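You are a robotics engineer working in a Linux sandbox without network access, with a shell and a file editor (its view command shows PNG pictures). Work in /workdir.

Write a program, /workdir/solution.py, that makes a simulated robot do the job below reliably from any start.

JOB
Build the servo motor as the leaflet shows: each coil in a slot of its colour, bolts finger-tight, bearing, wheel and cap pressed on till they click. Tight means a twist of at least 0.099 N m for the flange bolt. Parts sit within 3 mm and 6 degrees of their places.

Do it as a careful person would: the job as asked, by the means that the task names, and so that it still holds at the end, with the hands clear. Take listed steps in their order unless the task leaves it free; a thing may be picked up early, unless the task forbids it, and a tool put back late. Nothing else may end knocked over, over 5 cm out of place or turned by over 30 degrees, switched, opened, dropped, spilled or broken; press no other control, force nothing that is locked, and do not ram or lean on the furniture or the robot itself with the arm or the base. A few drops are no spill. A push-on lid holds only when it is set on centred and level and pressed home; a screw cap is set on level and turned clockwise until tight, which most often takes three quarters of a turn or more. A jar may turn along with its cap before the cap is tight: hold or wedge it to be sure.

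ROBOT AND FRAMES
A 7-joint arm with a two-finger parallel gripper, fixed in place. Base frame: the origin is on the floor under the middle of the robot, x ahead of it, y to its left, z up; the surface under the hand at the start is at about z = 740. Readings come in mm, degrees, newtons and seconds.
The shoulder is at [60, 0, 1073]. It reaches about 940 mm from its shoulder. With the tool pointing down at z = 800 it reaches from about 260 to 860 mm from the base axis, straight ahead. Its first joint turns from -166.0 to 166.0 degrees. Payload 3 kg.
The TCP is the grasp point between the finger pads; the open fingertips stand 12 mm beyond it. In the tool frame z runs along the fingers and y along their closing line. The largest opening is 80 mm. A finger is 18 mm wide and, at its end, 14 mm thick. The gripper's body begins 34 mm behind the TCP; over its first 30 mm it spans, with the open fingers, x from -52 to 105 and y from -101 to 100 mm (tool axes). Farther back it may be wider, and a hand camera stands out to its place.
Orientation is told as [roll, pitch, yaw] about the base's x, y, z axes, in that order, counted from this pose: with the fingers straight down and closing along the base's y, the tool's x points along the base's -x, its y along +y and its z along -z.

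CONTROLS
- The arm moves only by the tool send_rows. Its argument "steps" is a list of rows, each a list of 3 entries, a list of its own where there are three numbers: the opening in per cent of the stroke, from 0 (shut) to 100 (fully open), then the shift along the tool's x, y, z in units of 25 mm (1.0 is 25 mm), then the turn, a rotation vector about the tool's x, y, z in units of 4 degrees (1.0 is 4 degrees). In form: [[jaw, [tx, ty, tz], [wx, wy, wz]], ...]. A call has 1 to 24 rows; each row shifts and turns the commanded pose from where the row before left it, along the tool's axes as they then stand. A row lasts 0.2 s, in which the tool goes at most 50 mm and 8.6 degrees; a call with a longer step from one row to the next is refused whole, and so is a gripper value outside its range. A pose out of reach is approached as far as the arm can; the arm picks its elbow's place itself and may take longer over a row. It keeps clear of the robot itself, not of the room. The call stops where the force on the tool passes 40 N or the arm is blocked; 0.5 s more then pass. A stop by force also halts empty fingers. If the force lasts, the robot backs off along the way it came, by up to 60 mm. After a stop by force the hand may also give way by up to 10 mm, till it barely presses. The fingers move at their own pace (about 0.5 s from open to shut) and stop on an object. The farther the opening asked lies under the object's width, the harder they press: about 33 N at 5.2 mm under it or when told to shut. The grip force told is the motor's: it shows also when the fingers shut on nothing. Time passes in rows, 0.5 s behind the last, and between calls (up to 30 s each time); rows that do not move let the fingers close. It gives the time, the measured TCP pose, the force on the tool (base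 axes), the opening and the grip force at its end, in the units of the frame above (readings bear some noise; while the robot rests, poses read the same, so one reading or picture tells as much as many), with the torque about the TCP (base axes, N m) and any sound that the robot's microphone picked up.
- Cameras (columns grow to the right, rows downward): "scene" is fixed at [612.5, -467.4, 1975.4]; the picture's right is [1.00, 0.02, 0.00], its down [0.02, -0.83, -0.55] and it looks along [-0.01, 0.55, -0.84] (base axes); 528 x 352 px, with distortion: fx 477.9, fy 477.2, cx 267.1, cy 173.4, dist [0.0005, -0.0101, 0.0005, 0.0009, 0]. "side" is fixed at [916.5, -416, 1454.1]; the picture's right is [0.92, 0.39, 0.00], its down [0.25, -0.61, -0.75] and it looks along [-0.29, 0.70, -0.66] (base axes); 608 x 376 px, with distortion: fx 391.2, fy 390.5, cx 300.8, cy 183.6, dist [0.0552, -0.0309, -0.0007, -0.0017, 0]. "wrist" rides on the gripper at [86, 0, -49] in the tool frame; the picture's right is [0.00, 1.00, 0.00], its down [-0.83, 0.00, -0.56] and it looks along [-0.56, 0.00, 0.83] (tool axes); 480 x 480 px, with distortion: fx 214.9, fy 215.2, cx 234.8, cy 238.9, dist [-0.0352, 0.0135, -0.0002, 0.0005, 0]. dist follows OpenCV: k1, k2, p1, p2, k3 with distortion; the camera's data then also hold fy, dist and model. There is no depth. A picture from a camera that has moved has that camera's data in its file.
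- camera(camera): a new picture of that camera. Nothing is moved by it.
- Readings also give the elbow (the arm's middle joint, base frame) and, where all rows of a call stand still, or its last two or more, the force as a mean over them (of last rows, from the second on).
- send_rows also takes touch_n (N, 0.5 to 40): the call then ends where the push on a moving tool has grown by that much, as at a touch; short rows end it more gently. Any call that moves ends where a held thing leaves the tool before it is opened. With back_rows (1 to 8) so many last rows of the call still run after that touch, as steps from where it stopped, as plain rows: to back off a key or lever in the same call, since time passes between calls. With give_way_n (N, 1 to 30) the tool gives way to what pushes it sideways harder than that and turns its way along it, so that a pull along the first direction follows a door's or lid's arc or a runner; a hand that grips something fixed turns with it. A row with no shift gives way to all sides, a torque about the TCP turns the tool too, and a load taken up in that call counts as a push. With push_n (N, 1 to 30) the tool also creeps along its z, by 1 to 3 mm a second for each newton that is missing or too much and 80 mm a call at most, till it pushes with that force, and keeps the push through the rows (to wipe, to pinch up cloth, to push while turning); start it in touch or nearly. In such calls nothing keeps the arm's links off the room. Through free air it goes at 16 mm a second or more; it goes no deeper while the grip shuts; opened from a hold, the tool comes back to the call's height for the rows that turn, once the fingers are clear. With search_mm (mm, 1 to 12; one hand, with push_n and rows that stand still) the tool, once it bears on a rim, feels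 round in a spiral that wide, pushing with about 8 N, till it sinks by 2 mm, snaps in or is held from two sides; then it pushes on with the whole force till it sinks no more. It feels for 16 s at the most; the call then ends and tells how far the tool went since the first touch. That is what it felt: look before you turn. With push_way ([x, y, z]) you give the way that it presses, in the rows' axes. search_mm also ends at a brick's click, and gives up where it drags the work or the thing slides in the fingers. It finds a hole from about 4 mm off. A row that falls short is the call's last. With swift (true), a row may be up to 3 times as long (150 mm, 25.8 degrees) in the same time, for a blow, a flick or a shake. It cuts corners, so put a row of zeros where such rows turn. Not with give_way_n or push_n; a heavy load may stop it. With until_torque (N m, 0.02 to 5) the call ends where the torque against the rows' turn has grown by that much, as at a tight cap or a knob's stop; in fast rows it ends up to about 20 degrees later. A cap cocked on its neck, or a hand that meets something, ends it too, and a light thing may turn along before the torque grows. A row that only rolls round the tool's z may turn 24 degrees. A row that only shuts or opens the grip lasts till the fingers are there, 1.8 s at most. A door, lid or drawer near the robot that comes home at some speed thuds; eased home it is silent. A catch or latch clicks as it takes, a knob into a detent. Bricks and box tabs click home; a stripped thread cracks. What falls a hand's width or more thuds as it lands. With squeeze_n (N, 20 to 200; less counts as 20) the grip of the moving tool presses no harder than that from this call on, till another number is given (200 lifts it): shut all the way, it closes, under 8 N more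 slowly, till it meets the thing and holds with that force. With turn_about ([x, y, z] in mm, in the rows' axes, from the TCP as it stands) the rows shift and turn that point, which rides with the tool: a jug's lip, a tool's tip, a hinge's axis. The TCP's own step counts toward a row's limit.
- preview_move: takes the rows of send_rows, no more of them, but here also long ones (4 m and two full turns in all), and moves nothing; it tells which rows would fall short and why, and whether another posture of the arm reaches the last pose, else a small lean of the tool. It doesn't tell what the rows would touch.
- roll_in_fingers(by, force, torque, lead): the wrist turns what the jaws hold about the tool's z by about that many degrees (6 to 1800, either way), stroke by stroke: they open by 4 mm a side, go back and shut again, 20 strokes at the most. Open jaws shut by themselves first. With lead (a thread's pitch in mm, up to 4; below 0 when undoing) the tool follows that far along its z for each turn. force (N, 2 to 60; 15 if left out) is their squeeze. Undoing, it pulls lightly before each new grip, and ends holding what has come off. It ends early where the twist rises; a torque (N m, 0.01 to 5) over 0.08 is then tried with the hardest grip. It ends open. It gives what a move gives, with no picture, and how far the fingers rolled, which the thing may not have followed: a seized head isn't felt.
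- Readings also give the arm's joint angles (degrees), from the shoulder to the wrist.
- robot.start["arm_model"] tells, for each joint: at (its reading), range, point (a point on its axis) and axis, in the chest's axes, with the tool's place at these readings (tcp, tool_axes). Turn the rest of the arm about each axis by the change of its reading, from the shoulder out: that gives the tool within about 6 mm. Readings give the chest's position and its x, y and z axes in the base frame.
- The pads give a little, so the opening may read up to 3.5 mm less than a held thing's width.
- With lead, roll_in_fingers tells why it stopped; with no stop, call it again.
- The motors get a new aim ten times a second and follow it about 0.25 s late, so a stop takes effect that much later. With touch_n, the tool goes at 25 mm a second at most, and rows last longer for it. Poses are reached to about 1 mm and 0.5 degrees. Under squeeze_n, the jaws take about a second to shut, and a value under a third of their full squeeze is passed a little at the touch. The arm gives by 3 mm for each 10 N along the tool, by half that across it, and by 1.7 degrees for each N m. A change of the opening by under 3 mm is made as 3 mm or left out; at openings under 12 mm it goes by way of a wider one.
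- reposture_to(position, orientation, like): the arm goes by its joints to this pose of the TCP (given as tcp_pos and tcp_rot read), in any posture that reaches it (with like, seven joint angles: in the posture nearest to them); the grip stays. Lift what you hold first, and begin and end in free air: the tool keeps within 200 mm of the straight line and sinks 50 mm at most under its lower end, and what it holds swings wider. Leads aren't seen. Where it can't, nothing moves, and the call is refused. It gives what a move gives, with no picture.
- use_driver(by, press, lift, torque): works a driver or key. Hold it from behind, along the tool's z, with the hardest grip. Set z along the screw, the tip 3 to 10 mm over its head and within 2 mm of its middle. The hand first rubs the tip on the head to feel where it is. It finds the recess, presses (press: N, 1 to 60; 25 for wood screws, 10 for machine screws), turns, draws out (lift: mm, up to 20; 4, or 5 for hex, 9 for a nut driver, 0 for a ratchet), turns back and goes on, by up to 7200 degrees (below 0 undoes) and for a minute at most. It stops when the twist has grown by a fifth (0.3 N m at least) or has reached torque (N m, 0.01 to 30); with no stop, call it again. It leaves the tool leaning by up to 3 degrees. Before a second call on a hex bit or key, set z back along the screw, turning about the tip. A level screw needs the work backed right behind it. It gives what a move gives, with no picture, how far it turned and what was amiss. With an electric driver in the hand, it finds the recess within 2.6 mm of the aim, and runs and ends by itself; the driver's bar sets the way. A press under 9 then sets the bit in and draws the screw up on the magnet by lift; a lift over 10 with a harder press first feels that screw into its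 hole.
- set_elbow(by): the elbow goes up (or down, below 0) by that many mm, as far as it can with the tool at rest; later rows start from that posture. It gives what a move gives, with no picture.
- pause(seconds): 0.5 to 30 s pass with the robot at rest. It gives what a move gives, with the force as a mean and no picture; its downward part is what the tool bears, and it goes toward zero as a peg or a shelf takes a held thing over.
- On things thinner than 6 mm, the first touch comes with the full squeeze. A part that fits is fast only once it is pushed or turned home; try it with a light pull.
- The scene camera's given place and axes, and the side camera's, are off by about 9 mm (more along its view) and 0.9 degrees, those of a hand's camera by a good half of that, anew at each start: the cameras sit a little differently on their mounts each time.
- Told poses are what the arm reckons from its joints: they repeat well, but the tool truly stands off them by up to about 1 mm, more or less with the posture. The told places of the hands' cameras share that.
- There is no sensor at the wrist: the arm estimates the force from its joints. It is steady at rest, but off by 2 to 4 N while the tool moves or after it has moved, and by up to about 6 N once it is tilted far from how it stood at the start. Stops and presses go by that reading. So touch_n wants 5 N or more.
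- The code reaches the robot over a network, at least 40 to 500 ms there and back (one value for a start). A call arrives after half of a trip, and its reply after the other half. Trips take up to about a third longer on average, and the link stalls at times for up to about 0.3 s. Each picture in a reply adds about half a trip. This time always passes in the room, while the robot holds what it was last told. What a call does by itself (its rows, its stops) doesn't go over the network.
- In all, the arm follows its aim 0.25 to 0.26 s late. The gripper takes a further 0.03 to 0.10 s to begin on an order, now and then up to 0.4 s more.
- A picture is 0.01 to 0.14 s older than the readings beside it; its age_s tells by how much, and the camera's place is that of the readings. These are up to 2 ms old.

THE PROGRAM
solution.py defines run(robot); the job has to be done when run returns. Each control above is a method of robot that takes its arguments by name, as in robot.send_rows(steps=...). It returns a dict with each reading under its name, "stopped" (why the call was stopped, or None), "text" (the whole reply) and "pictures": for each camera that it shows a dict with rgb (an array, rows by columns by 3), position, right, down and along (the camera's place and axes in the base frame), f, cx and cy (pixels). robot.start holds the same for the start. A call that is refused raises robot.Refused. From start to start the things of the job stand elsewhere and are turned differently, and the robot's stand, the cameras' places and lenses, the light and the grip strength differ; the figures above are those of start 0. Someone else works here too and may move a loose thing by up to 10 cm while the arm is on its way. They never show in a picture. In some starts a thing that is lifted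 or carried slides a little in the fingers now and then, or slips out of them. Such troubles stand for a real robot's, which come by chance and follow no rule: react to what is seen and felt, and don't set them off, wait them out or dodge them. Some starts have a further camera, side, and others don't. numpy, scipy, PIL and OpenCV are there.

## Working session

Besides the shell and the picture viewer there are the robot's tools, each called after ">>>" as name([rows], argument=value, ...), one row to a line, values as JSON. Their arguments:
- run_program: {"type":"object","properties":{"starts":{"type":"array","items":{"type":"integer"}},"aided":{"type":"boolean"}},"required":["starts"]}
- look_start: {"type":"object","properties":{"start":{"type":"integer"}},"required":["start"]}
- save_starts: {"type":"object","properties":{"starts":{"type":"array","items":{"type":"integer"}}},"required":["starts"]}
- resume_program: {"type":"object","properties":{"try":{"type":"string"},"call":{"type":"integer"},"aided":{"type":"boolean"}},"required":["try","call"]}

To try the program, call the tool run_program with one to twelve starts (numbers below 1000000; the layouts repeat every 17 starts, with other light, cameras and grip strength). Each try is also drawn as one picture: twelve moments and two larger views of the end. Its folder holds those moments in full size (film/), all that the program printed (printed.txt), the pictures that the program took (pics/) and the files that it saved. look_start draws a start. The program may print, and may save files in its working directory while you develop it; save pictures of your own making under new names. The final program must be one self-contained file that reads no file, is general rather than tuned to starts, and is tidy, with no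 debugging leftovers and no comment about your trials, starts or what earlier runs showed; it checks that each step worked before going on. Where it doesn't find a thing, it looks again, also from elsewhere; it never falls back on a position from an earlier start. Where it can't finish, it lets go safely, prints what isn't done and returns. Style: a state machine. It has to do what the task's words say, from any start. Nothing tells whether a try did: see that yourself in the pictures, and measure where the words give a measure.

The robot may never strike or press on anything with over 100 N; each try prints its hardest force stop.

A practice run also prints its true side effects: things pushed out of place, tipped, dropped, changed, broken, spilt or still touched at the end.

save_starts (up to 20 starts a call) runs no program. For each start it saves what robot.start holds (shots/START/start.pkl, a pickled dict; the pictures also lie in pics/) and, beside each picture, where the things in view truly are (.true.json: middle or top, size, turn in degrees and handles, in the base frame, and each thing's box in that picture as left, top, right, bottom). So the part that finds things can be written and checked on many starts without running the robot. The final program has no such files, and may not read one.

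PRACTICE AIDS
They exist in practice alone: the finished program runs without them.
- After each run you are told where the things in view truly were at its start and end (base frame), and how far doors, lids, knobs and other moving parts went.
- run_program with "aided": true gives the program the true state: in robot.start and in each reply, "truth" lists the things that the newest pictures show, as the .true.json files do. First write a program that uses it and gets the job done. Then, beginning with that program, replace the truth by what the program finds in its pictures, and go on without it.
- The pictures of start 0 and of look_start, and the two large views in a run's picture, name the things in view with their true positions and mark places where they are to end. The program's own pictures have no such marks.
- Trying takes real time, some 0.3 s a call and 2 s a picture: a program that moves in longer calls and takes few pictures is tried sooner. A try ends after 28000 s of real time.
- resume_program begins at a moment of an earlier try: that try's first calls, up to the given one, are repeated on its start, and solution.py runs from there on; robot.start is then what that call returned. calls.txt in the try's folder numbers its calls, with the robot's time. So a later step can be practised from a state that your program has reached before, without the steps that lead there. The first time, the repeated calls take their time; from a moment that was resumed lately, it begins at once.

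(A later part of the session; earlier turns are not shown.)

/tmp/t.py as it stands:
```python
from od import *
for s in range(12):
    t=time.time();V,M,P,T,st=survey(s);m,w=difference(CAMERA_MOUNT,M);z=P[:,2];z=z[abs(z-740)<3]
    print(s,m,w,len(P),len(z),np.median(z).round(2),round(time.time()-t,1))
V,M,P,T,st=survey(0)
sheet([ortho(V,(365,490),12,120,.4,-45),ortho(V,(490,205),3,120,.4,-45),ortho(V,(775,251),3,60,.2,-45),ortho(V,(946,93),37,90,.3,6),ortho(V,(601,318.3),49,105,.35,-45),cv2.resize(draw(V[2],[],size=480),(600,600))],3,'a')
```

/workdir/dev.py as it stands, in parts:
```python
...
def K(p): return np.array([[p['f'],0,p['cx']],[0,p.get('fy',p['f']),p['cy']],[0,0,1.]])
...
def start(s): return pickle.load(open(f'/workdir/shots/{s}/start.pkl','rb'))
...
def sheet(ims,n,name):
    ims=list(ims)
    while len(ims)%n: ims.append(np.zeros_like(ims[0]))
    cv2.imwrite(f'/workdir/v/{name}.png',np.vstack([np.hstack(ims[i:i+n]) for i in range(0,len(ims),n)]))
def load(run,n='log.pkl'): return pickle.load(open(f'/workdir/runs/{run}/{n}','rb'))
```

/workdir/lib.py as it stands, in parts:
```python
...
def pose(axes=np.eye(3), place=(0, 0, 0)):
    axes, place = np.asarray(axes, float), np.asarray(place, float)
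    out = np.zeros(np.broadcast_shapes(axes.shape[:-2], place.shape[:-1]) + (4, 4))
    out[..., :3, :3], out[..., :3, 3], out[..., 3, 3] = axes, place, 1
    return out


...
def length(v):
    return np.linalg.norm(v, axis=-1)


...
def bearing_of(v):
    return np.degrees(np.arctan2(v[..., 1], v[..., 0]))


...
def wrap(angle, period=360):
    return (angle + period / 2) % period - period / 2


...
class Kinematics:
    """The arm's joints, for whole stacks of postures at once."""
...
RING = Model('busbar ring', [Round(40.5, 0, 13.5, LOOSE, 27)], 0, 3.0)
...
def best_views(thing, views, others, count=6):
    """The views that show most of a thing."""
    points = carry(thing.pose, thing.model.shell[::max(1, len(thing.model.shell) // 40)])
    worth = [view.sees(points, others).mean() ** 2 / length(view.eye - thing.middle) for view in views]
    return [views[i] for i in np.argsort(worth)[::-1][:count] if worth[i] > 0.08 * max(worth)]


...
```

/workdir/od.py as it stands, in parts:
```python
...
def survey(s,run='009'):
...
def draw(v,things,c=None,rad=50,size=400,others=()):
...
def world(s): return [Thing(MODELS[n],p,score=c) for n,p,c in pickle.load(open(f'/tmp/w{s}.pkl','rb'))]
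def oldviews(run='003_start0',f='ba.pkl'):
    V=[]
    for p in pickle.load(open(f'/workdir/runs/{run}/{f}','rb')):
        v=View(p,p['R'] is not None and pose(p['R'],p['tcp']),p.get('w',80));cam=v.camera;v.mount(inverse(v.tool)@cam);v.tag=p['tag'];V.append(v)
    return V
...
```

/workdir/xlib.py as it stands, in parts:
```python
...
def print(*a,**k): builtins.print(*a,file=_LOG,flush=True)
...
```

```bash
cd /workdir && cat od.py t.py e8.py dev.py; ls runs; ls shots | head -30; cat runs/009_start0/printed.txt | tail -30 | cut -c1-250
```

```text
"offline helpers for the real modules"
import sys,time,pickle,json,os; sys.path.insert(0,'/workdir')
from lib import *
from dev import sheet
np.set_printoptions(suppress=True,linewidth=200,precision=2)
def survey(s,run='009'):
    L=pickle.load(open(f'/workdir/runs/{run}_start{s}/log.pkl','rb'))
    V=[View(p,p['tool'],p['w']) for p in L['views']]
    for v,p in zip(V,L['views']): v.tag=p['tag'];v.mount(CAMERA_MOUNT)
    f=f'/workdir/runs/{run}_start{s}/cal.pkl'
    if not os.path.exists(f): pickle.dump(calibrate(V),open(f,'wb'))
    M,P=pickle.load(open(f,'rb'))
    for v in V: v.mount(M)
    T={}
    for p in L['views']:
        for t in p['truth'] or []: T[(t['name'],tuple(np.round(np.array(t['centre'])/3)))]=t
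    return V,M,P,list(T.values()),L['start']
def ortho(V,c,z,half,st,yaw=0,g=10):
    a,b=np.meshgrid(np.arange(-half,half,st),np.arange(half,-half,-st))
    P=np.array([c[0],c[1],TABLE+z])+a[...,None]*heading(yaw)+b[...,None]*heading(yaw+90);S=0;W=1e-9
    for v in V:
        u,d=v.project(P);w=sample(v.clear,u)*(d>20)*(np.maximum(v.eye[2]-P[...,2],0)/length(v.eye-P)**2)**4;w=w*1e10
        S=S+w[...,None]*cv2.remap(v.rgb,u.astype(np.float32),None,cv2.INTER_CUBIC);W=W+w
    from meas import grid as gr
    return gr((S/W[...,None]).astype(np.uint8)[:,:,::-1].copy(),half,st,g)
def draw(v,things,c=None,rad=50,size=400,others=()):
    if c is None: s=size/480;M=np.array([[s,0,0],[0,s,0.]])
    else:
        u,d=v.project(np.array(c,float));s=size/2/(215*rad/length(c-v.eye));M=np.array([[s,0,size/2-s*u[0]],[0,s,size/2-s*u[1]]])
    im=cv2.warpAffine(np.ascontiguousarray((v.rgb*(.6+.4*v.clear[...,None])).astype(np.uint8)[:,:,::-1]),M,(size,size),flags=cv2.INTER_CUBIC)
    for t in things:
        p,_,o=t.model.contours(carry(inverse(t.pose),v.eye[None])[0]);ok=v.sees(carry(t.pose,p+.3*o),[t,*others])
        for u in v.project(carry(t.pose,p[ok]))[0]@M[:,:2].T+M[:,2]:
            if abs(u).max()<2000: cv2.circle(im,(int(u[0]*16),int(u[1]*16)),12 if c is not None else 2,(255,0,255),-1,cv2.LINE_AA,4)
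    return np.ascontiguousarray(im[::-1,::-1])
NAMES={'red coil':'red coil','yellow coil':'yellow coil','blue coil':'blue coil','rotor':'servo rotor','busbar ring':'busbar ring','rear housing':'rear housing','bearing':'sealed bearing','bolt':'flange bolt'}
def terr(t,T):
    c=[x for x in T if x['name']==NAMES.get(t.model.name)]
    if not c: return None,None
    x=min(c,key=lambda x:length(t.middle-x['centre']));return t.middle-x['centre'],x
import lib
MODELS={m.name:m for m in [HOUSING,LEAFLET,TRAY,RACK,POST,STAND,REAR,CAP,RING,ROTOR,BEARING,WHEEL,BOLT,*COILS.values()]}
def world(s): return [Thing(MODELS[n],p,score=c) for n,p,c in pickle.load(open(f'/tmp/w{s}.pkl','rb'))]
def oldviews(run='003_start0',f='ba.pkl'):
    V=[]
    for p in pickle.load(open(f'/workdir/runs/{run}/{f}','rb')):
        v=View(p,p['R'] is not None and pose(p['R'],p['tcp']),p.get('w',80));cam=v.camera;v.mount(inverse(v.tool)@cam);v.tag=p['tag'];V.append(v)
    return V
def lying(m,c,az,tilt=95):
    R=turn(Z,az+180)@turn(Y,180-tilt);return shift(np.array(c,float))@R@shift(-m.middle)
from od import *
import lib,resource
for s in map(int,sys.argv[1:]):
    V,M,P,T,st=survey(s);t=time.time();B=Bench()
    B.trace_outline(V,np.array([60,0,0]))
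    S=B.stack(V)
    for m,n in ((HOUSING,1),(LEAFLET,1),(TRAY,1),(RACK,1),(STAND,1),(POST,4)): B.find(S,V,m,n,B.fixed)
    print(s,len(B.fixed),round(min(t.score for t in B.fixed),2),round(time.time()-t,1),(inverse(B.fixed[0].pose)@shift(B.fixed[1].middle))[:3,3].round())
    for m,n in ((REAR,1),(CAP,1),(RING,1),(ROTOR,1),*((c,3) for c in COILS.values()),(BEARING,1),(WHEEL,1),(BOLT,4)):
        t=time.time();k=len(B.loose)
        if m in(REAR,BEARING,): S=B.stack(V)
        C=B.candidates(S,V,m,4+4*n);o=[]
        for c in C:
            if overlap(c,B.things())<.12:
                e,x=terr(c,T)
                if len(o)<n: B.loose.append(c);o.append(f'{c.score:.2f}'+(f' {length(e):.1f}' if x and length(e)>2.8 else '')+(f' y{wrap(bearing_of(c.pose[:3,0])-x["yaw"]):.0f} t{c.tilt:.0f}/{x["tilt"]:.0f}' if 'coil' in m.name and x and (abs(wrap(bearing_of(c.pose[:3,0])-x["yaw"]))>4 or abs(c.tilt-x['tilt'])>3) else ''))
                else: o.append(f'n{c.score:.2f}');break
        print(' ',m.name[:4],'|'.join(o),f'({time.time()-t:.0f}s)',end='')
    print(resource.getrusage(0).ru_maxrss//1000)
    pickle.dump([(t.model.name,t.pose,t.score) for t in B.things()],open(f'/tmp/w{s}.pkl','wb'))
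import pickle,time,json
MOUNT=pose(np.array([[0,1,0],[-0.8269,0,-0.5623],[-0.5623,0,0.8269]]).T,(86,0,-48))
class Arm:
    def __init__(s,r):
        s.r=r;s.kin=Kinematics(r.start);s.read(r.start);s.aim=s.pose;s.jaw=100.;s.views=[];s.trace=[]
    def read(s,d):
        s.d=d;s.pose=pose(Rotation.from_euler('xyz',d['tcp_rot'],degrees=True).as_matrix()@DOWN[:3,:3],d['tcp_pos']);s.q=np.array(d['joint angles'])
    def follow(s,poses,**k):
        prev=np.concatenate([s.aim[None],poses[:-1]]);rel=inverse(prev)@poses
        rows=[[s.jaw,(t[:3,3]/25).tolist(),(rotation_vector(t[:3,:3])/4).tolist()] for t in rel]
        q0=s.q
        for i in range(0,len(rows),24):
            s.read(s.r.send_rows(steps=rows[i:i+24],**k))
            if s.d['stopped']: break
        s.trace.append(dict(q0=q0,poses=poses,q=s.q,pose=s.pose,text=s.d['text']))
        s.aim=poses[-1];m,w=difference(s.aim,s.pose)
        s.aim=s.pose if s.d['stopped'] or length(m)>2 or length(w)>1 else nudge(s.aim,.4*m,.4*w)
    def travel(s,goal,q):
        share=np.linspace(0,1,200)[:,None];P=s.kin.forward(s.q+share*(q-s.q))[0]
        m0,w0=difference(P[0],s.aim);m1,w1=difference(P[-1],goal);P=nudge(P,m0+share*(m1-m0),w0+share*(w1-w0))
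        m,w=difference(P[:-1],P[1:]);c=np.r_[0,np.cumsum(np.maximum(length(m)/45,length(w)/7.6))];n=int(np.ceil(c[-1]))
        idx=np.searchsorted(c,np.arange(1,n+1)*c[-1]/n-1e-9)
        s.follow(P[idx]);s.trace[-1]['want']=q
    def pic(s,tag):
        d=s.r.camera(camera='wrist');p=dict(d['pictures']['wrist']);p.update(tool=s.pose,tag=tag,w=s.d['grip_width'],truth=d.get('truth'),q=s.q);s.views.append(p)
def camera_pose(eye,target,right):
    a=unit(target-eye);r=unit(right-a*(a@right));return pose(np.c_[r,np.cross(a,r),a],eye)@inverse(MOUNT)
def run(robot):
    A=Arm(robot);K=A.kin;p=robot.start['pictures']['scene']
    c=K.shoulder*[1,1,0]+Z*TABLE;az=np.arange(-150,151,5.)
    P=c+heading(az)[:,None]*np.arange(300,900,20.)[:,None]
    C=(P-p['position'])@np.c_[p['right'],p['down'],p['along']];u=C[...,:2]/C[...,2:]*p['f']+[p['cx'],p['cy']]
    im=cv2.remap(p['rgb'],u.astype(np.float32),None,cv2.INTER_LINEAR).astype(float)
    g=((im[...,1]>1.1*im[...,0])&(im[...,1]>im[...,2])).mean(1);ok=az[g>.25];lo,hi=ok.min(),ok.max();print(lo,hi)
    def go(T,tag):
        q,ok=K.solve(T[None])
        if not ok[0]: print('unreachable',tag);return
        A.travel(T,q[0]);A.pic(tag)
    for a in spread(lo,hi,28)[::-1]:
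        go(shift(c+390*heading(a)+Z*275)@turn(Z,a)@DOWN,'inner')
    for a in spread(lo,hi,19):
        e=c+690*heading(a)+Z*300
        go(camera_pose(e,e-Z,-heading(a+90)),'outer')
    T=robot.start.get('truth') or []
    V=A.views
    # motor: the widest dark patch
    G=grid(np.arange(-200,1000,8.),np.arange(-700,1000,8.));G=np.c_[G,np.full(len(G),TABLE+70)];n=0;dark=0
    for v in V:
        C=carry(inverse(v['tool']@MOUNT),G);u=C[:,:2]/np.maximum(C[:,2:],1)*v['f']+[v['cx'],v['cy']]
        ins=(C[:,2]>0)&(u>0).all(1)&(u[:,0]<479)&(u[:,1]<300);ui=np.clip(u,0,479).astype(int);px=v['rgb'][ui[:,1],ui[:,0]].astype(float)
        green=(px[:,1]>1.1*px[:,0])&(px[:,1]>px[:,2])&(px[:,1]>50)
        n=n+ins;dark=dark+ins*np.where(px.max(1)<90,1,np.where(green,-1,.3))
    sc=(dark/(n+2)).reshape(150,-1);sc=ndimage.gaussian_filter(sc,5)-ndimage.gaussian_filter(sc,16)*0
    r=length(G[:,:2]-c[:2]);sc=sc.ravel()*((r>380)&(r<720));M=G[np.argmax(sc)];print('motor',M)
    b=bearing_of(M-c)
    for a in (180,110,40,-30,-100):
        e=M-heading(b+a)*120+Z*190
        go(camera_pose(e,M,heading(b+a+90)),'motor')
    rng=np.random.default_rng(int(robot.start['tcp_pos'][0]*10)%1000)
    for i in range(8):
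        T=shift(c+heading(rng.uniform(lo+20,hi-20))*rng.uniform(350,680)+Z*270)@turn(heading(rng.uniform(0,360)),rng.uniform(0,55))@turn(Z,rng.uniform(0,360))@DOWN
        q,ok=K.solve(T[None])
        if ok[0] and K.slack(q)[0]>6 and K.forward(A.q+np.linspace(0,1,20)[:,None]*(q-A.q))[0][:,2,3].min()>950: A.travel(T,q[0])
    pickle.dump(dict(start=robot.start,views=A.views,trace=A.trace),open('log.pkl','wb'))
import numpy as np, cv2, pickle, json, glob
def K(p): return np.array([[p['f'],0,p['cx']],[0,p.get('fy',p['f']),p['cy']],[0,0,1.]])
def Rc(p): return np.array([p['right'],p['down'],p['along']],float).T
def ray(p,uv):
    n=cv2.undistortPoints(np.array(uv,float).reshape(-1,1,2),K(p),np.array(p['dist'],float)).reshape(-1,2)
    d=np.c_[n,np.ones(len(n))]@Rc(p).T
    return d/np.linalg.norm(d,axis=1)[:,None]
def onz(p,uv,z):
    d=ray(p,uv); o=np.array(p['position'])
    return o+d*((z-o[2])/d[:,2])[:,None]
def tri(obs):
    A=np.zeros((3,3));b=np.zeros(3)
    for p,uv in obs:
        d=ray(p,[uv])[0];M=np.eye(3)-np.outer(d,d);A+=M;b+=M@np.array(p['position'])
    return np.linalg.solve(A,b)
def start(s): return pickle.load(open(f'/workdir/shots/{s}/start.pkl','rb'))
def proj(p,X):
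    X=np.array(X,float).reshape(-1,3);c=(X-p['position'])@Rc(p)
    return cv2.projectPoints(c,np.zeros(3),np.zeros(3),K(p),np.array(p['dist'],float))[0].reshape(-1,2)
def crop(p,X,rad,size=400,flip=True):
    u=proj(p,X)[0];d=np.linalg.norm(np.array(X)-p['position']);r=215*rad/d;s=size/2/r
    M=np.array([[s,0,size/2-s*u[0]],[0,s,size/2-s*u[1]]])
    im=cv2.warpAffine(np.ascontiguousarray(p['rgb'][:,:,::-1]),M,(size,size),flags=cv2.INTER_CUBIC)
    return np.ascontiguousarray(im[::-1,::-1]) if flip else im
def sheet(ims,n,name):
    ims=list(ims)
    while len(ims)%n: ims.append(np.zeros_like(ims[0]))
    cv2.imwrite(f'/workdir/v/{name}.png',np.vstack([np.hstack(ims[i:i+n]) for i in range(0,len(ims),n)]))
def load(run,n='log.pkl'): return pickle.load(open(f'/workdir/runs/{run}/{n}','rb'))
002_start0
003_start0
003_start17
003_start34
004_start0
005_start0
006_start0
007_start0
008_start0
009_start0
009_start1
009_start10
009_start11
009_start2
009_start3
009_start4
009_start5
009_start6
009_start7
009_start8
009_start9
0
1
10
11
12
13
14
15
16
2
3
4
5
6
7
8
9
-10.0 85.0
motor [552. 292. 810.]
```

View /workdir/start0/pics/000_side.png

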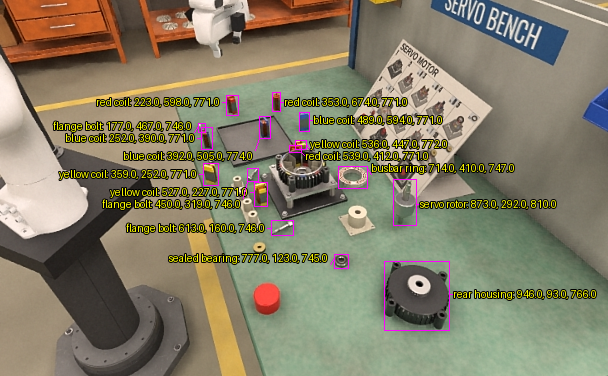

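```bash
cd /workdir && cat > /tmp/a.py <<'E'
import sys;sys.path.insert(0,'/workdir')
from od import *
import glob
for s in range(17):
    T={}
    for f in glob.glob(f'shots/{s}/**/*.true.json',recursive=True):
        d=json.load(open(f));d=d if isinstance(d,list) else d.get('things',d)
        for t in d: T[(t['name'],tuple(t['centre']))]=t
    st=pickle.load(open(f'shots/{s}/start.pkl','rb'));K=Kinematics(st);o=[]
    zs=sorted(t['centre'][2] for t in T.values() if 'coil' in t['name'])
    for t in T.values():
        r=length((np.array(t['centre'])-K.shoulder)[:2])
        odd=('coil' in t['name'] and t.get('tilt',0)>3) or ('bolt' not in t['name'] and t.get('tilt',0)>3)
        if r>720 or r<250 or odd: o.append(f"{t['name'].split()[-1]} r{r:.0f}"+(f" t{t['tilt']:.0f} z{t['centre'][2]:.0f}" if odd else '')+(f" y{wrap(t['yaw']-bearing_of(np.array(t['centre'])-K.shoulder),180):.0f}" if 'coil' in t['name'] or 'bolt' in t['name'] else ''))
    print(s,K.shoulder.round(),zs[4],len(T),'; '.join(o))
print(K.low,K.high,K.zero,K.points.round(),K.tool.round(2))
E
python3 /tmp/a.py; ls /tmp/w*.pkl; nproc; free -m | head -2
```

```text
0 [  60.    0. 1073.] 771.0 16 coil r735 y-25; coil r653 t21 z772 y-88; coil r733 y77; rotor r864; ring r772; housing r891; bearing r727
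1 [  60.    0. 1073.] 771.0 16 coil r769 y28; coil r740 y-2; coil r833 y48; coil r735 y68; rotor r804; ring r722; housing r872; bolt r771 y-87
2 [  60.    0. 1073.] 771.0 16 coil r746 y-60; coil r695 t90 z751 y57; housing r805; bearing r736
3 [  60.   -0. 1073.] 771.0 16 coil r720 y36; coil r761 y2; coil r737 y-8; rotor r734; housing r780
4 [  60.   -0. 1073.] 771.0 16 coil r760 y-84; coil r744 y-16; rotor r878 t90 z765; ring r827; housing r779; bolt r764 y-41; bolt r732 y-40
5 [  60.    0. 1073.] 771.0 16 coil r759 y-8; coil r755 y86; rotor r765; ring r843; housing r766
6 [  60.    0. 1073.] 771.0 16 coil r437 t55 z765 y-47; coil r786 y-87; coil r777 y-88; coil r839 y-86; coil r746 t90 z751 y65
7 [  60.   -0. 1073.] 771.0 16 coil r812 y-46; coil r761 y44; housing r777
8 [  60.   -0. 1073.] 771.0 16 
9 [  60.   -0. 1073.] 771.0 16 coil r740 y28; coil r824 y9; coil r736 y43; housing r732; bolt r789 y20
10 [  60.    0. 1073.] 771.0 16 coil r724 y-71; rotor r723; housing r805
11 [  60.   -0. 1073.] 771.0 16 coil r726 y75; coil r758 y35; coil r775 y-0; coil r787 y-64; rotor r730; housing r764
12 [  60.    0. 1073.] 771.0 16 coil r740 y-68; coil r768 y-52
13 [  60.    0. 1073.] 771.0 16 coil r799 y56; rotor r808; ring r746
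14 [  60.   -0. 1073.] 771.0 16 coil r733 y63; housing r757
15 [  60.   -0. 1073.] 771.0 16 coil r720 y7; housing r832; bearing r735
16 [  60.    0. 1073.] 771.0 16 coil r726 y22; coil r811 t90 z751 y-75; coil r380 t90 z751 y40; housing r780
[-164.  -99. -164.    6. -164.  -33. -209.] [164.  99. 164. 174. 164. 179. 119.] [ 73.62 -21.74  30.2  143.99  12.98  55.73  94.55] [[  60.    0. 1073.]
 [  60.    0. 1073.]
 [  27. -112. 1366.]
 [   6.  -37. 1393.]
 [ -42.  323. 1243.]
 [ -42.  323. 1243.]
 [ -49.  411. 1136.]] [[  -1.    -0.     0.   -48.6]
 [  -0.     1.    -0.   410.6]
 [  -0.    -0.    -1.  1036.1]
 [   0.     0.     0.     1. ]]
/tmp/w0.pkl
/tmp/w11.pkl
/tmp/w2.pkl
/tmp/w4.pkl
/tmp/w6.pkl
/tmp/w8.pkl
2
               total        used        free      shared  buff/cache   available
Mem:            3984         361        3507          13         333        3623
```

```bash
cd /workdir
cat e7.py | head -60; cat xlib.py | sed -n 1,80p | cut -c1-200; cat runs/008_start0/log.txt 2>/dev/null | tail -30 | cut -c1-260
```

```text
M=np.array([601.0,318.3,740]);Z=np.array([0,0,1.])
def az(a): return np.array([np.cos(np.radians(a)),np.sin(np.radians(a)),0])
def push(A,f,n=8,**k):
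    way=(A.R.T@[0,0,-1.]).tolist()
    d=A.take(A.r.send_rows(steps=[[float(A.jaw),[0,0,0],[0,0,0]]]*n,push_n=f,push_way=way,**k));A.sync();print('push',f,k);txt(d);return d
def tr(A,name,c=M[:2]):
    t=truth(A,c,name);print('   TRUE',t and (t['name'],t['centre'],t['yaw'],t['tilt']))
def repo(A,p,R,like=None):
    k={} if like is None else {'like':like}
    d=A.take(A.r.reposture_to(position=list(map(float,p)),orientation=torpy(R).tolist(),**k));A.cp=np.array(p,float);A.cR=R
    print('repo',np.round(p),d['tcp_pos'],d['joint angles'],d['time'],d['stopped'])
def run(robot):
    A=Arm(robot);K=Kin(ST)
    for c,a,al,sg,lug,head in [([613.5,160],-125.5,45,1,180,10),([450.5,319],90,45,1,-90,30),([178,466.7],136.8,28,-1,90,0)]:
        print('== bolt',c)
        d=az(a);al=np.radians(al);z=-np.cos(al)*Z+np.sin(al)*d;x=sg*(np.cos(al)*d+np.sin(al)*Z);R=np.c_[x,np.cross(z,x),z]
        C=np.array([*c,746.]);G=C-5*d;g=G-d*(12*np.sin(al)-9*np.cos(al));g[2]=741.5+9*np.sin(al)+12*np.cos(al)
        A.grip(28);A.go([A.p[0],A.p[1],980]);repo(A,[g[0],g[1],950],R);A.go(g+Z*30);A.pic('pre');A.go(g,step=6,touch_n=10);txt(A.grip(0));A.go(g+Z*210);A.pic('boltheld');tr(A,'bolt',c)
        ax=np.cos(np.radians(5))*d-np.sin(np.radians(5))*Z
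        tip=R.T@(C+28.5*ax-g);axt=R.T@ax;print('tip',tip,axt)
        y=np.cross(Z,az(head))*sg;B=np.c_[-Z,y,np.cross(-Z,y)];T=np.c_[axt,[0,1,0],np.cross(axt,[0,1,0])];R2=B@T.T
        L=M+65.9*az(lug)
        repo(A,L+Z*190-R2@tip,R2);print(torpy(R2));A.go(L+Z*140-R2@tip);A.pic('boltabove');print(L);tr(A,'bolt',L[:2])
        d=A.go(L+Z*110-R2@tip,step=5,touch_n=6);txt(d);tr(A,'bolt',L[:2])
        if d['stopped']: push(A,8,search_mm=5);tr(A,'bolt',L[:2])
        A.pic('boltin');A.grip(24,2);A.go(A.p-A.R[:,2]*40+Z*40);A.pic('out');tr(A,'bolt',L[:2])
        repo(A,L+Z*220,down(lug if lug!=180 else 0));A.sync()
        t=truth(A,L[:2],'bolt')
        if t is None or np.linalg.norm(t['centre'][:2]-L[:2])>6: continue
        top=t['centre'][2]+28.5
        A.go([L[0],L[1],top+25]);A.pic('screw');A.go([L[0],L[1],top+5],step=10,touch_n=10)
        for i in range(4):
            d=A.take(robot.roll_in_fingers(by=1800,force=15,torque=.13,lead=1.25));A.sync();txt(d);print([k for k in d]);tr(A,'bolt',L[:2])
            if 'twist' in d['text'] or d['stopped']: break
        A.jaw=A.d['grip_width']/.8;A.grip(26);A.go(A.p+Z*40);A.pic('out');tr(A,'bolt',L[:2])
    print('== wheel')
    g=np.array([591.6,85.1,753.5]);A.jaw=60;A.go([A.p[0],A.p[1],980]);repo(A,g+Z*200,down(20));A.go(g+Z*30);A.go(g,step=15);txt(A.grip(0));A.go(g+Z*180);A.pic('wheelheld')
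    A.go(M+Z*180);A.pic('wheelabove');txt(A.go(M+Z*150,step=5,touch_n=6));A.pic('wheelin')
    for f in (8,14,20,28): 
        d=push(A,f);A.pic('wheelin')
        if 'heard' in d['text']:break
    print(robot.preview_move(steps=[[0,[0,0,-1],[0,0,0]]]))
    A.grip(45,2);A.go(A.p+Z*70);A.pic('out')
    print('== cap')
    g=np.array([672,-33.7,768]);A.jaw=95;A.go(g+Z*200);A.go(g+Z*30);A.go(g,step=15);txt(A.grip(0));A.go(g+Z*180);A.pic('capheld')
    A.go(M+Z*195);A.pic('capabove');txt(A.go(M+Z*150,step=5,touch_n=6));A.pic('capin')
    for f in (8,14,20,28): 
        d=push(A,f);A.pic('capin')
        if 'heard' in d['text']:break
    A.grip(70,2);A.go(A.p+Z*70);A.pic('out')
    for a in (0,90): look(A,K,M+[0,0,140],a,35,190,'top')
    A.save()
import numpy as np, cv2, pickle, time
from scipy.spatial.transform import Rotation as Rot
R0=np.diag([-1.,1.,-1.])
def rpy(r): return Rot.from_euler('xyz',r,degrees=True).as_matrix()@R0
def torpy(R): return Rot.from_matrix(R@R0).as_euler('xyz',degrees=True)
def down(yaw): return rpy([0,0,yaw])
CAMP=np.array([86.,0,-49.]); CAMR=np.array([[0,1,0],[-0.8269,0,-0.5623],[-0.5623,0,0.8269]]).T
class Arm:
    def __init__(s,robot):
        s.r=robot; s.take(robot.start); s.jaw=min(100,s.d['grip_width']/.8) if s.d['grasp_force']<10 else 0; s.log=[]; s.sync()
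    def sync(s): s.cp=s.p.copy();s.cR=s.R.copy()
    def take(s,d):
        s.d=d; s.p=np.array(d['tcp_pos'],float); s.R=rpy(d['tcp_rot']); return d
    def rows(s,p,R,step=45,ang=8,n=None,p0=None,Rs=None):
        p0=s.cp; Rs=s.cR
        dp=np.array(p,float)-p0; w=Rot.from_matrix(Rs.T@R).as_rotvec()
        if n is None: n=int(max(1,np.ceil(np.linalg.norm(dp)/step),np.ceil(np.degrees(np.linalg.norm(w))/ang)))
        out=[];Rc=Rs
        for i in range(n):
            out.append([float(s.jaw),(Rc.T@dp/n/25).tolist(),(np.degrees(w)/n/4).tolist()])
            Rc=Rc@Rot.from_rotvec(w/n).as_matrix()
        return out
    def go(s,p,R=None,step=45,ang=8,**k):
        R=s.cR if R is None else R
        rows=s.rows(p,R,step,ang)
        while rows:
            t=time.time()
            d=s.take(s.r.send_rows(steps=rows[:24],**k)); rows=rows[24:]
            print('go',np.round(p,1),'->',d['tcp_pos'],d['tcp_rot'],'err',np.round(np.degrees(Rot.from_matrix(s.R.T@R).as_rotvec()),2),'F',d['contact_force'],'w',d['grip_width'],d['stopped'],'t',d['ti
            if d['stopped']: break
        s.cp=np.array(p,float);s.cR=R
        if d['stopped'] or np.linalg.norm(s.cp-s.p)>4: s.sync()
        return d
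    def grip(s,w,n=1,**k):
        s.jaw=w/80*100
        d=s.take(s.r.send_rows(steps=[[float(s.jaw),[0,0,0],[0,0,0]]]*n,**k))
        print('grip',w,'->',d['grip_width'],d['grasp_force'],d['tcp_pos'],d['contact_force'],d['stopped'],d['time'])
        return d
    def pic(s,tag='',cam='wrist'):
        t=time.time()
        d=s.r.camera(camera=cam); p=dict(d['pictures'][cam])
        p['tcp']=s.p.copy();p['R']=s.R.copy();p['tag']=tag;p['truth']=d.get('truth'); p['w']=s.d['grip_width']
        s.log.append(p); print('pic',len(s.log)-1,tag,round(time.time()-t,2), d.get('time'))
        return p
    def campose(s,c,target,right=None,yaw=None):
        a=np.array(target,float)-c;a/=np.linalg.norm(a)
        if right is None: right=np.array([-np.sin(np.radians(yaw)),np.cos(np.radians(yaw)),0])
        r=right-a*(a@right);r/=np.linalg.norm(r);dn=np.cross(a,r)
        R=np.c_[r,dn,a]@CAMR.T
        return np.array(c)-R@CAMP,R
    def save(s,n='log.pkl'):
        pickle.dump(s.log,open(n,'wb'))
def rotm(a,t):
    c,s=np.cos(t),np.sin(t);x,y,z=a
    return np.array([[c+x*x*(1-c),x*y*(1-c)-z*s,x*z*(1-c)+y*s],[y*x*(1-c)+z*s,c+y*y*(1-c),y*z*(1-c)-x*s],[z*x*(1-c)-y*s,z*y*(1-c)+x*s,c+z*z*(1-c)]])
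class Kin:
    def __init__(s,st):
        m=st['arm_model'];s.at=np.radians(m['at']);s.rng=np.radians(m['range']);o=np.array(st['chest position'])
        s.pt=np.array(m['point'])+o;s.ax=np.array(m['axis']);s.ax/=np.linalg.norm(s.ax,axis=1)[:,None]
        s.tcp=np.array(m['tcp'])+o;s.R=np.array(m['tool_axes']).T
    def fk(s,q):
        R=np.eye(3);t=np.zeros(3);P=[];A=[]
        for i in range(7):
            P.append(R@s.pt[i]+t);A.append(R@s.ax[i])
            Q=rotm(s.ax[i],q[i]-s.at[i]);t=t+R@(s.pt[i]-Q@s.pt[i]);R=R@Q
        return R@s.tcp+t,R@s.R,np.array(P),np.array(A)
    def ik(s,p,R,q,it=60):
        q=np.array(q,float)
        for k in range(it):
            pc,Rc,P,A=s.fk(q)
            e=np.r_[(p-pc)/300,Rot.from_matrix(R@Rc.T).as_rotvec()]
            if np.abs(e).max()<1e-3: return q,True
            J=np.vstack([np.cross(A,pc-P).T/300,A.T])
            dq=J.T@np.linalg.solve(J@J.T+1e-3*np.eye(6),e)
            dq*=min(1,.3/np.abs(dq).max())
            q=np.clip(q+dq,s.rng[:,0]+.02,s.rng[:,1]-.02)
        return q,False
    def ok(s,p,R,q):
        p0,Rs,_,_=s.fk(q);w=Rot.from_matrix(Rs.T@R).as_rotvec()
        for f in np.linspace(0,1,9)[1:]:
go [672.  -33.7 798. ] -> [672.3, -34.3, 798.4] [0.2, 0.2, 20.0] err [-0.  -0.2 -0. ] F [0.2, 0.4, -2.2] w 75.7 None t 189.1 [] 1.49
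go [672.  -33.7 768. ] -> [672.5, -34.3, 768.7] [0.2, 0.1, 20.0] err [-0.  -0.1 -0. ] F [0.9, -0.8, -1.4] w 75.7 None t 190.1 [] 1.31
grip 0 -> 0.0 26.0 [672.2, -34.3, 768.7] [0.7, -0.8, -1.3] None 191.3
   TEXT time: 191.3 | tcp_pos: [672.2, -34.3, 768.7] | contact_force: [0.7, -0.8, -1.3] | mean force: [0.85, -0.76, -1.4] | moment: [0.15, 0.18, -0.13] | grip_width: 0.0 | grasp_force: 26.0 | stops so far: 4, the hardest at 40 N
go [672.  -33.7 948. ] -> [672.0, -33.4, 948.2] [0.2, 0.0, 20.0] err [0. 0. 0.] F [1.0, -0.5, -1.8] w 0.0 None t 192.8 [] 1.29
pic 22 capheld 1.16 None
go [601.  318.3 935. ] -> [600.9, 318.2, 934.4] [0.0, 0.1, 19.9] err [-0.2 -0.1 -0.1] F [0.1, -1.4, 0.0] w 0.0 None t 195.2 [] 2.08
pic 23 capabove 1.38 None
go [601.  318.3 890. ] -> [601.1, 318.5, 909.1] [0.2, 0.1, 20.0] err [-0.  -0.1 -0. ] F [0.3, -0.1, 0.8] w 0.0 stopped in row 7: the force on the tool changed by as much as was asked; the commanded pose now lies on the row's line, as far along as the tool got 
   TEXT time: 197.4 | tcp_pos: [601.1, 318.5, 909.1] | contact_force: [0.3, -0.1, 0.8] | moment: [-0.01, 0.03, -0.04] | grip_width: 0.0 | grasp_force: 25.9 | stops so far: 4, the hardest at 40 N | stopped in row 7: the force on the tool changed by as much as w
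pic 24 capin 1.21 None
push 8 {}
   TEXT time: 199.7 | tcp_pos: [601.3, 318.6, 909.1] | contact_force: [-2.0, -0.6, 9.2] | mean force: [-1.29, -0.38, 7.45] | moment: [-0.06, -0.04, -0.16] | grip_width: 0.0 | grasp_force: 25.7 | stops so far: 4, the hardest at 40 N
pic 25 capin 1.36 None
push 14 {}
   TEXT time: 202.1 | tcp_pos: [601.1, 318.6, 909.1] | contact_force: [-1.7, -1.4, 13.5] | mean force: [-1.77, -1.07, 13.03] | moment: [0.11, 0.06, -0.15] | grip_width: 0.0 | grasp_force: 25.8 | stops so far: 4, the hardest at 40 N
pic 26 capin 1.41 None
push 20 {}
   TEXT time: 204.4 | tcp_pos: [601.6, 318.8, 909.2] | contact_force: [-3.0, -1.3, 20.3] | mean force: [-2.98, -1.37, 19.75] | moment: [-0.01, 0.18, 0.0] | grip_width: 0.0 | grasp_force: 25.8 | stops so far: 4, the hardest at 40 N
pic 27 capin 1.33 None
push 28 {}
   TEXT time: 206.8 | tcp_pos: [601.8, 319.2, 909.3] | contact_force: [-4.9, -2.1, 26.8] | mean force: [-5.01, -2.08, 27.21] | moment: [-0.01, 0.22, 0.0] | grip_width: 0.0 | grasp_force: 25.3 | stops so far: 4, the hardest at 40 N
pic 28 capin 1.76 None
grip 70 -> 69.8 0.0 [602.8, 318.8, 909.3] [-0.6, -0.9, -2.0] None 209.5
go [602.8 318.8 979.3] -> [601.7, 318.5, 966.6] [0.1, -0.1, 19.9] err [-0.1 -0.1 -0.1] F [-0.1, -0.1, -1.0] w 69.8 None t 210.5 [] 0.6
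pic 29 out 1.01 None
go [543.1 318.3 973.7] -> [543.3, 317.5, 973.1] [0.2, -20.9, -0.3] err [ 0.09  0.12 -0.28] F [0.7, -2.0, -2.3] w 69.8 None t 212.1 [] 1.15
pic 30 top 1.2 None
go [601.  260.4 973.7] -> [601.0, 260.2, 973.3] [0.1, -20.6, 90.4] err [ 0.24 -0.18  0.37] F [-1.6, -1.8, -2.9] w 69.8 None t 216.4 [] 1.79
pic 31 top 1.12 None
```

```bash
cd /workdir && cat > /tmp/a.py <<'E'
from od import *
ims=[]
for s in (2,6):
    V,M,P,T,st=survey(s);W=world(s)
    for t in W:
        if 'coil' in t.model.name and t.tilt>10:
            print(s,t.model.name,t.middle,t.pose[2,:3],t.score)
            for v in best_views(t,V,[],2): ims.append(draw(v,[t],t.middle,55,300))
V=oldviews();W=world(0)
for t in W:
    if t.model is RING:
        for v in best_views(t,V,[],2): ims.append(draw(v,[],t.middle,55,300))
sheet(ims,4,'a')
E
cp /tmp/a.py a.py; python3 a.py
```

```text
2 yellow coil [351.71 630.71 752.15] [ 0.36 -0.93 -0.01] 0.5831197289360167
6 yellow coil [190.36 417.33 764.52] [-0.83 -0.    0.56] 0.4816803240882856
6 yellow coil [186.07 735.82 751.21] [ 0.34  0.94 -0.  ] 0.4716286035724289
```

View /workdir/v/a.png

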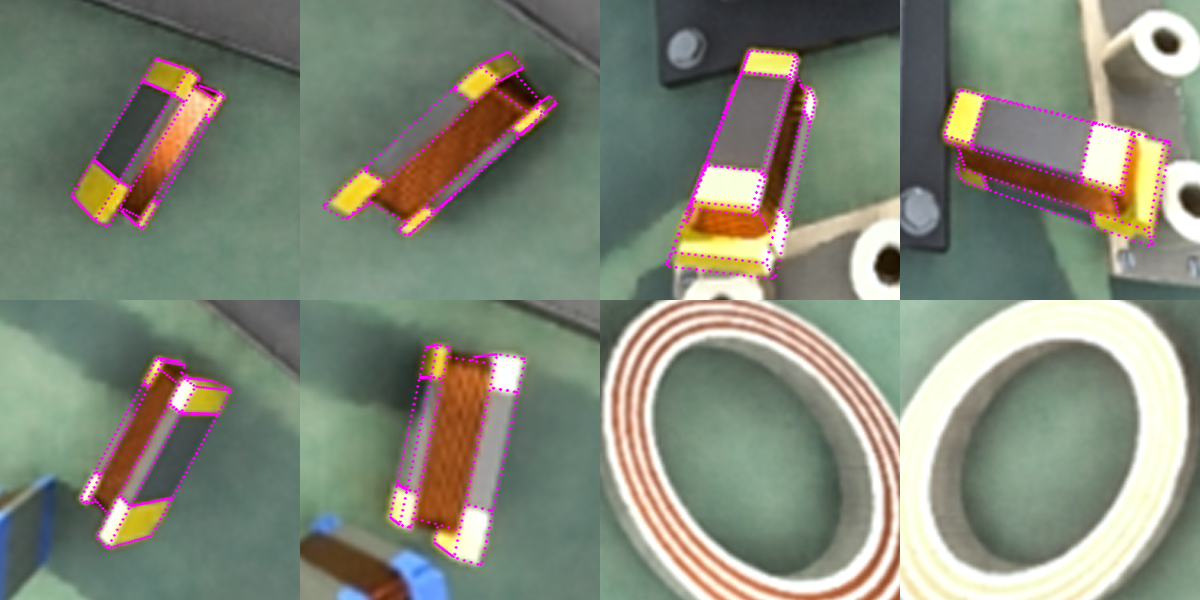

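```bash
cd /workdir && grep -n -i "bolt\|roll\|sink\|since" runs/008_start0/log.txt | cut -c1-330 | head -30; grep -h -i "since the first" runs/00[4-7]*/log.txt runs/00[4-7]*/printed.txt | cut -c1-700 | head -4
```

```text
1:== bolt [613.5, 160]
11:pic 1 boltheld 1.04 None
12:   TRUE ('flange bolt', [613.0, 160.0, 746.0], -30.0, 85)
17:pic 2 boltabove 1.19 None
19:   TRUE ('flange bolt', [450.0, 319.0, 746.0], 20.0, 85)
22:   TRUE ('flange bolt', [450.0, 319.0, 746.0], 20.0, 85)
23:pic 3 boltin 1.0 None
27:   TRUE ('flange bolt', [450.0, 319.0, 746.0], 20.0, 85)
29:== bolt [450.5, 319]
39:pic 6 boltheld 1.82 None
40:   TRUE ('flange bolt', [450.0, 319.0, 746.0], 20.0, 85)
45:pic 7 boltabove 1.42 None
47:   TRUE ('flange bolt', [613.0, 160.0, 746.0], -30.0, 85)
50:   TRUE ('flange bolt', [613.0, 160.0, 746.0], -30.0, 85)
51:pic 8 boltin 1.41 None
55:   TRUE ('flange bolt', [613.0, 160.0, 746.0], -30.0, 85)
57:== bolt [178, 466.7]
67:pic 11 boltheld 1.31 None
68:   TRUE ('flange bolt', [177.0, 467.0, 746.0], -151.0, 85)
73:pic 12 boltabove 1.9 None
75:   TRUE ('flange bolt', [450.0, 319.0, 746.0], 20.0, 85)
78:   TRUE ('flange bolt', [450.0, 319.0, 746.0], 20.0, 85)
80:   TEXT time: 156.0 | tcp_pos: [580.3, 389.6, 853.5] | contact_force: [1.7, -2.2, 6.4] | mean force: [0.16, -2.38, 5.2] | moment: [-0.37, 0.13, 0.67] | grip_width: 0.0 | grasp_force: 25.8 | the tool went since the first touch: [-10.1, 5.5, -30.5] | stops so far: 4, the hardest at 40 N
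81:   TRUE ('flange bolt', [450.0, 319.0, 746.0], 20.0, 85)
82:pic 13 boltin 1.79 None
86:   TRUE ('flange bolt', [450.0, 319.0, 746.0], 20.0, 85)
111:{'stopped': None, 'text': 'every row is in reach', 'every row is in reach': '', 'truth': [{'name': 'red coil', 'centre': [539.0, 412.0, 771.0], 'size': [21.0, 31.0, 61.0], 'yaw': 109.0, 'tilt': 0, 'foot_top_z': [740.0, 801.0]}, {'name': 'yellow coil', 'centre': [359.0, 252.0, 771.0], 'size': [21.0, 31.0, 61.0], 'yaw': -91.0,
```

```bash
cd /workdir && sed -n '1,10p;29,38p;57,66p' runs/008_start0/log.txt | cut -c1-250; cat > a.py <<'E'
from od import *
L=pickle.load(open('runs/008_start0/log.pkl','rb'))
ims=[np.ascontiguousarray(L[i]['rgb'][::-1,::-1,::-1]) for i in (0,5,10)]
sheet(ims,3,'a')
E
python3 a.py
```

```text
== bolt [613.5, 160]
grip 28 -> 27.7 0.0 [594.5, 337.6, 960.1] [1.1, -1.3, -0.6] None 84.8
go [594.5 337.6 980. ] -> [594.2, 337.1, 979.1] [-0.2, 19.2, 109.9] err [0. 0. 0.] F [0.5, 0.3, -1.2] w 27.7 None t 85.6 [] 0.55
repo [618. 166. 950.] [617.3, 165.3, 949.6] [37.7, 39.4, -17.9, 82.0, -12.5, 98.2, -31.9] 87.2 None
go [617.6 165.8 786.3] -> [617.2, 165.2, 842.4] [0.2, 45.3, 54.6] err [ 0.13 -0.3   0.07] F [-0.5, 0.3, 1.8] w 27.7 stopped in row 4: the force on the tool passed its limit at 40 N (the readings are from after the stop); the commanded pose is now the
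pic 0 pre 1.57 None
go [617.6 165.8 756.3] -> [617.9, 165.8, 842.4] [0.3, 45.1, 54.8] err [-0.04  0.2   0.14] F [-0.1, 0.8, 0.3] w 27.7 stopped in row 2: the force on the tool changed by as much as was asked; the commanded pose now lies on the row's line, as far along a
grip 0 -> 0.0 26.0 [618.0, 165.6, 842.4] [-0.8, -0.7, 3.0] None 90.9
   TEXT time: 90.9 | tcp_pos: [618.0, 165.6, 842.4] | contact_force: [-0.8, -0.7, 3.0] | mean force: [-0.67, -0.31, 2.68] | moment: [0.43, -0.2, -0.15] | grip_width: 0.0 | grasp_force: 26.0 | stops so far: 1, the hardest at 40 N
go [617.6 165.8 966.3] -> [617.2, 166.5, 965.5] [-0.2, 45.4, 54.5] err [-0.29 -0.3  -0.21] F [1.7, 1.3, 0.0] w 0.0 None t 92.1 [] 1.5
== bolt [450.5, 319]
grip 28 -> 28.1 0.1 [535.7, 318.2, 959.8] [0.5, 0.8, -1.2] None 104.0
go [535.7 318.2 980. ] -> [535.1, 317.7, 979.6] [-0.2, 0.0, 0.0] err [ 0.   0.1 -0.1] F [1.0, 0.6, -1.5] w 28.1 None t 104.8 [] 0.71
repo [450. 312. 950.] [451.0, 311.5, 949.5] [39.6, -0.4, -7.3, 143.8, 78.7, 37.4, 55.9] 107.2 None
go [450.5 311.9 786.3] -> [450.8, 312.7, 830.2] [0.7, 44.8, -89.3] err [0.21 0.2  0.5 ] F [-0.8, -2.0, -1.0] w 28.1 stopped in row 4: the force on the tool passed its limit at 40 N (the readings are from after the stop); the commanded pose is now the
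pic 5 pre 1.56 None
go [450.5 311.9 756.3] -> [450.4, 312.4, 799.6] [1.0, 44.7, -89.2] err [0.23 0.1  0.07] F [0.5, -1.1, -2.8] w 28.1 stopped in row 7: the force on the tool passed its limit at 40 N (the readings are from after the stop); the commanded pose is now the 
grip 0 -> 0.0 26.0 [450.4, 312.5, 799.6] [0.3, -0.9, -2.9] None 112.0
   TEXT time: 112.0 | tcp_pos: [450.4, 312.5, 799.6] | contact_force: [0.3, -0.9, -2.9] | mean force: [0.36, -0.9, -3.01] | moment: [0.11, 0.38, 0.1] | grip_width: 0.0 | grasp_force: 26.0 | stops so far: 3, the hardest at 40 N
go [450.5 311.9 966.3] -> [451.0, 311.3, 966.3] [0.9, 44.6, -89.3] err [-0.03  0.1  -0.07] F [-1.4, -1.0, -1.9] w 0.0 None t 113.4 [] 1.35
== bolt [178, 466.7]
grip 28 -> 28.1 0.1 [601.4, 252.8, 959.3] [0.8, -1.0, -1.6] None 126.1
go [601.4 252.8 980. ] -> [601.0, 252.5, 980.3] [-0.2, 0.0, -89.9] err [0. 0. 0.] F [0.4, 0.9, -1.5] w 28.1 None t 127.0 [] 0.93
repo [180. 465. 950.] [179.4, 465.4, 950.0] [-25.0, 65.7, 89.9, 142.9, -61.0, 45.4, -29.3] 130.8 None
go [180.  464.9 786.3] -> [180.7, 465.0, 801.5] [-0.1, -27.5, 137.1] err [ 0.04 -0.5   0.27] F [0.5, -1.1, 2.0] w 28.1 stopped in row 4: the force on the tool passed its limit at 40 N (the readings are from after the stop); the commanded pose is now 
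pic 10 pre 2.77 None
go [180.  464.9 756.3] -> [181.2, 465.5, 800.6] [-0.3, -26.9, 136.9] err [-0.29 -0.6  -0.18] F [0.2, -0.4, 1.4] w 28.1 stopped in row 3: the force on the tool changed by as much as was asked; the commanded pose now lies on the row's line, as far alon
grip 0 -> 0.0 25.5 [181.0, 465.3, 801.6] [0.9, -0.5, 2.7] None 134.7
   TEXT time: 134.7 | tcp_pos: [181.0, 465.3, 801.6] | contact_force: [0.9, -0.5, 2.7] | mean force: [0.93, -0.44, 2.55] | moment: [-0.35, -0.2, -0.24] | grip_width: 0.0 | grasp_force: 25.5 | stops so far: 4, the hardest at 40 N
go [180.  464.9 966.3] -> [182.6, 463.4, 966.1] [0.0, -28.0, 137.1] err [0.39 1.1  0.17] F [-0.4, 0.0, -1.0] w 0.0 None t 136.1 [] 1.33
```

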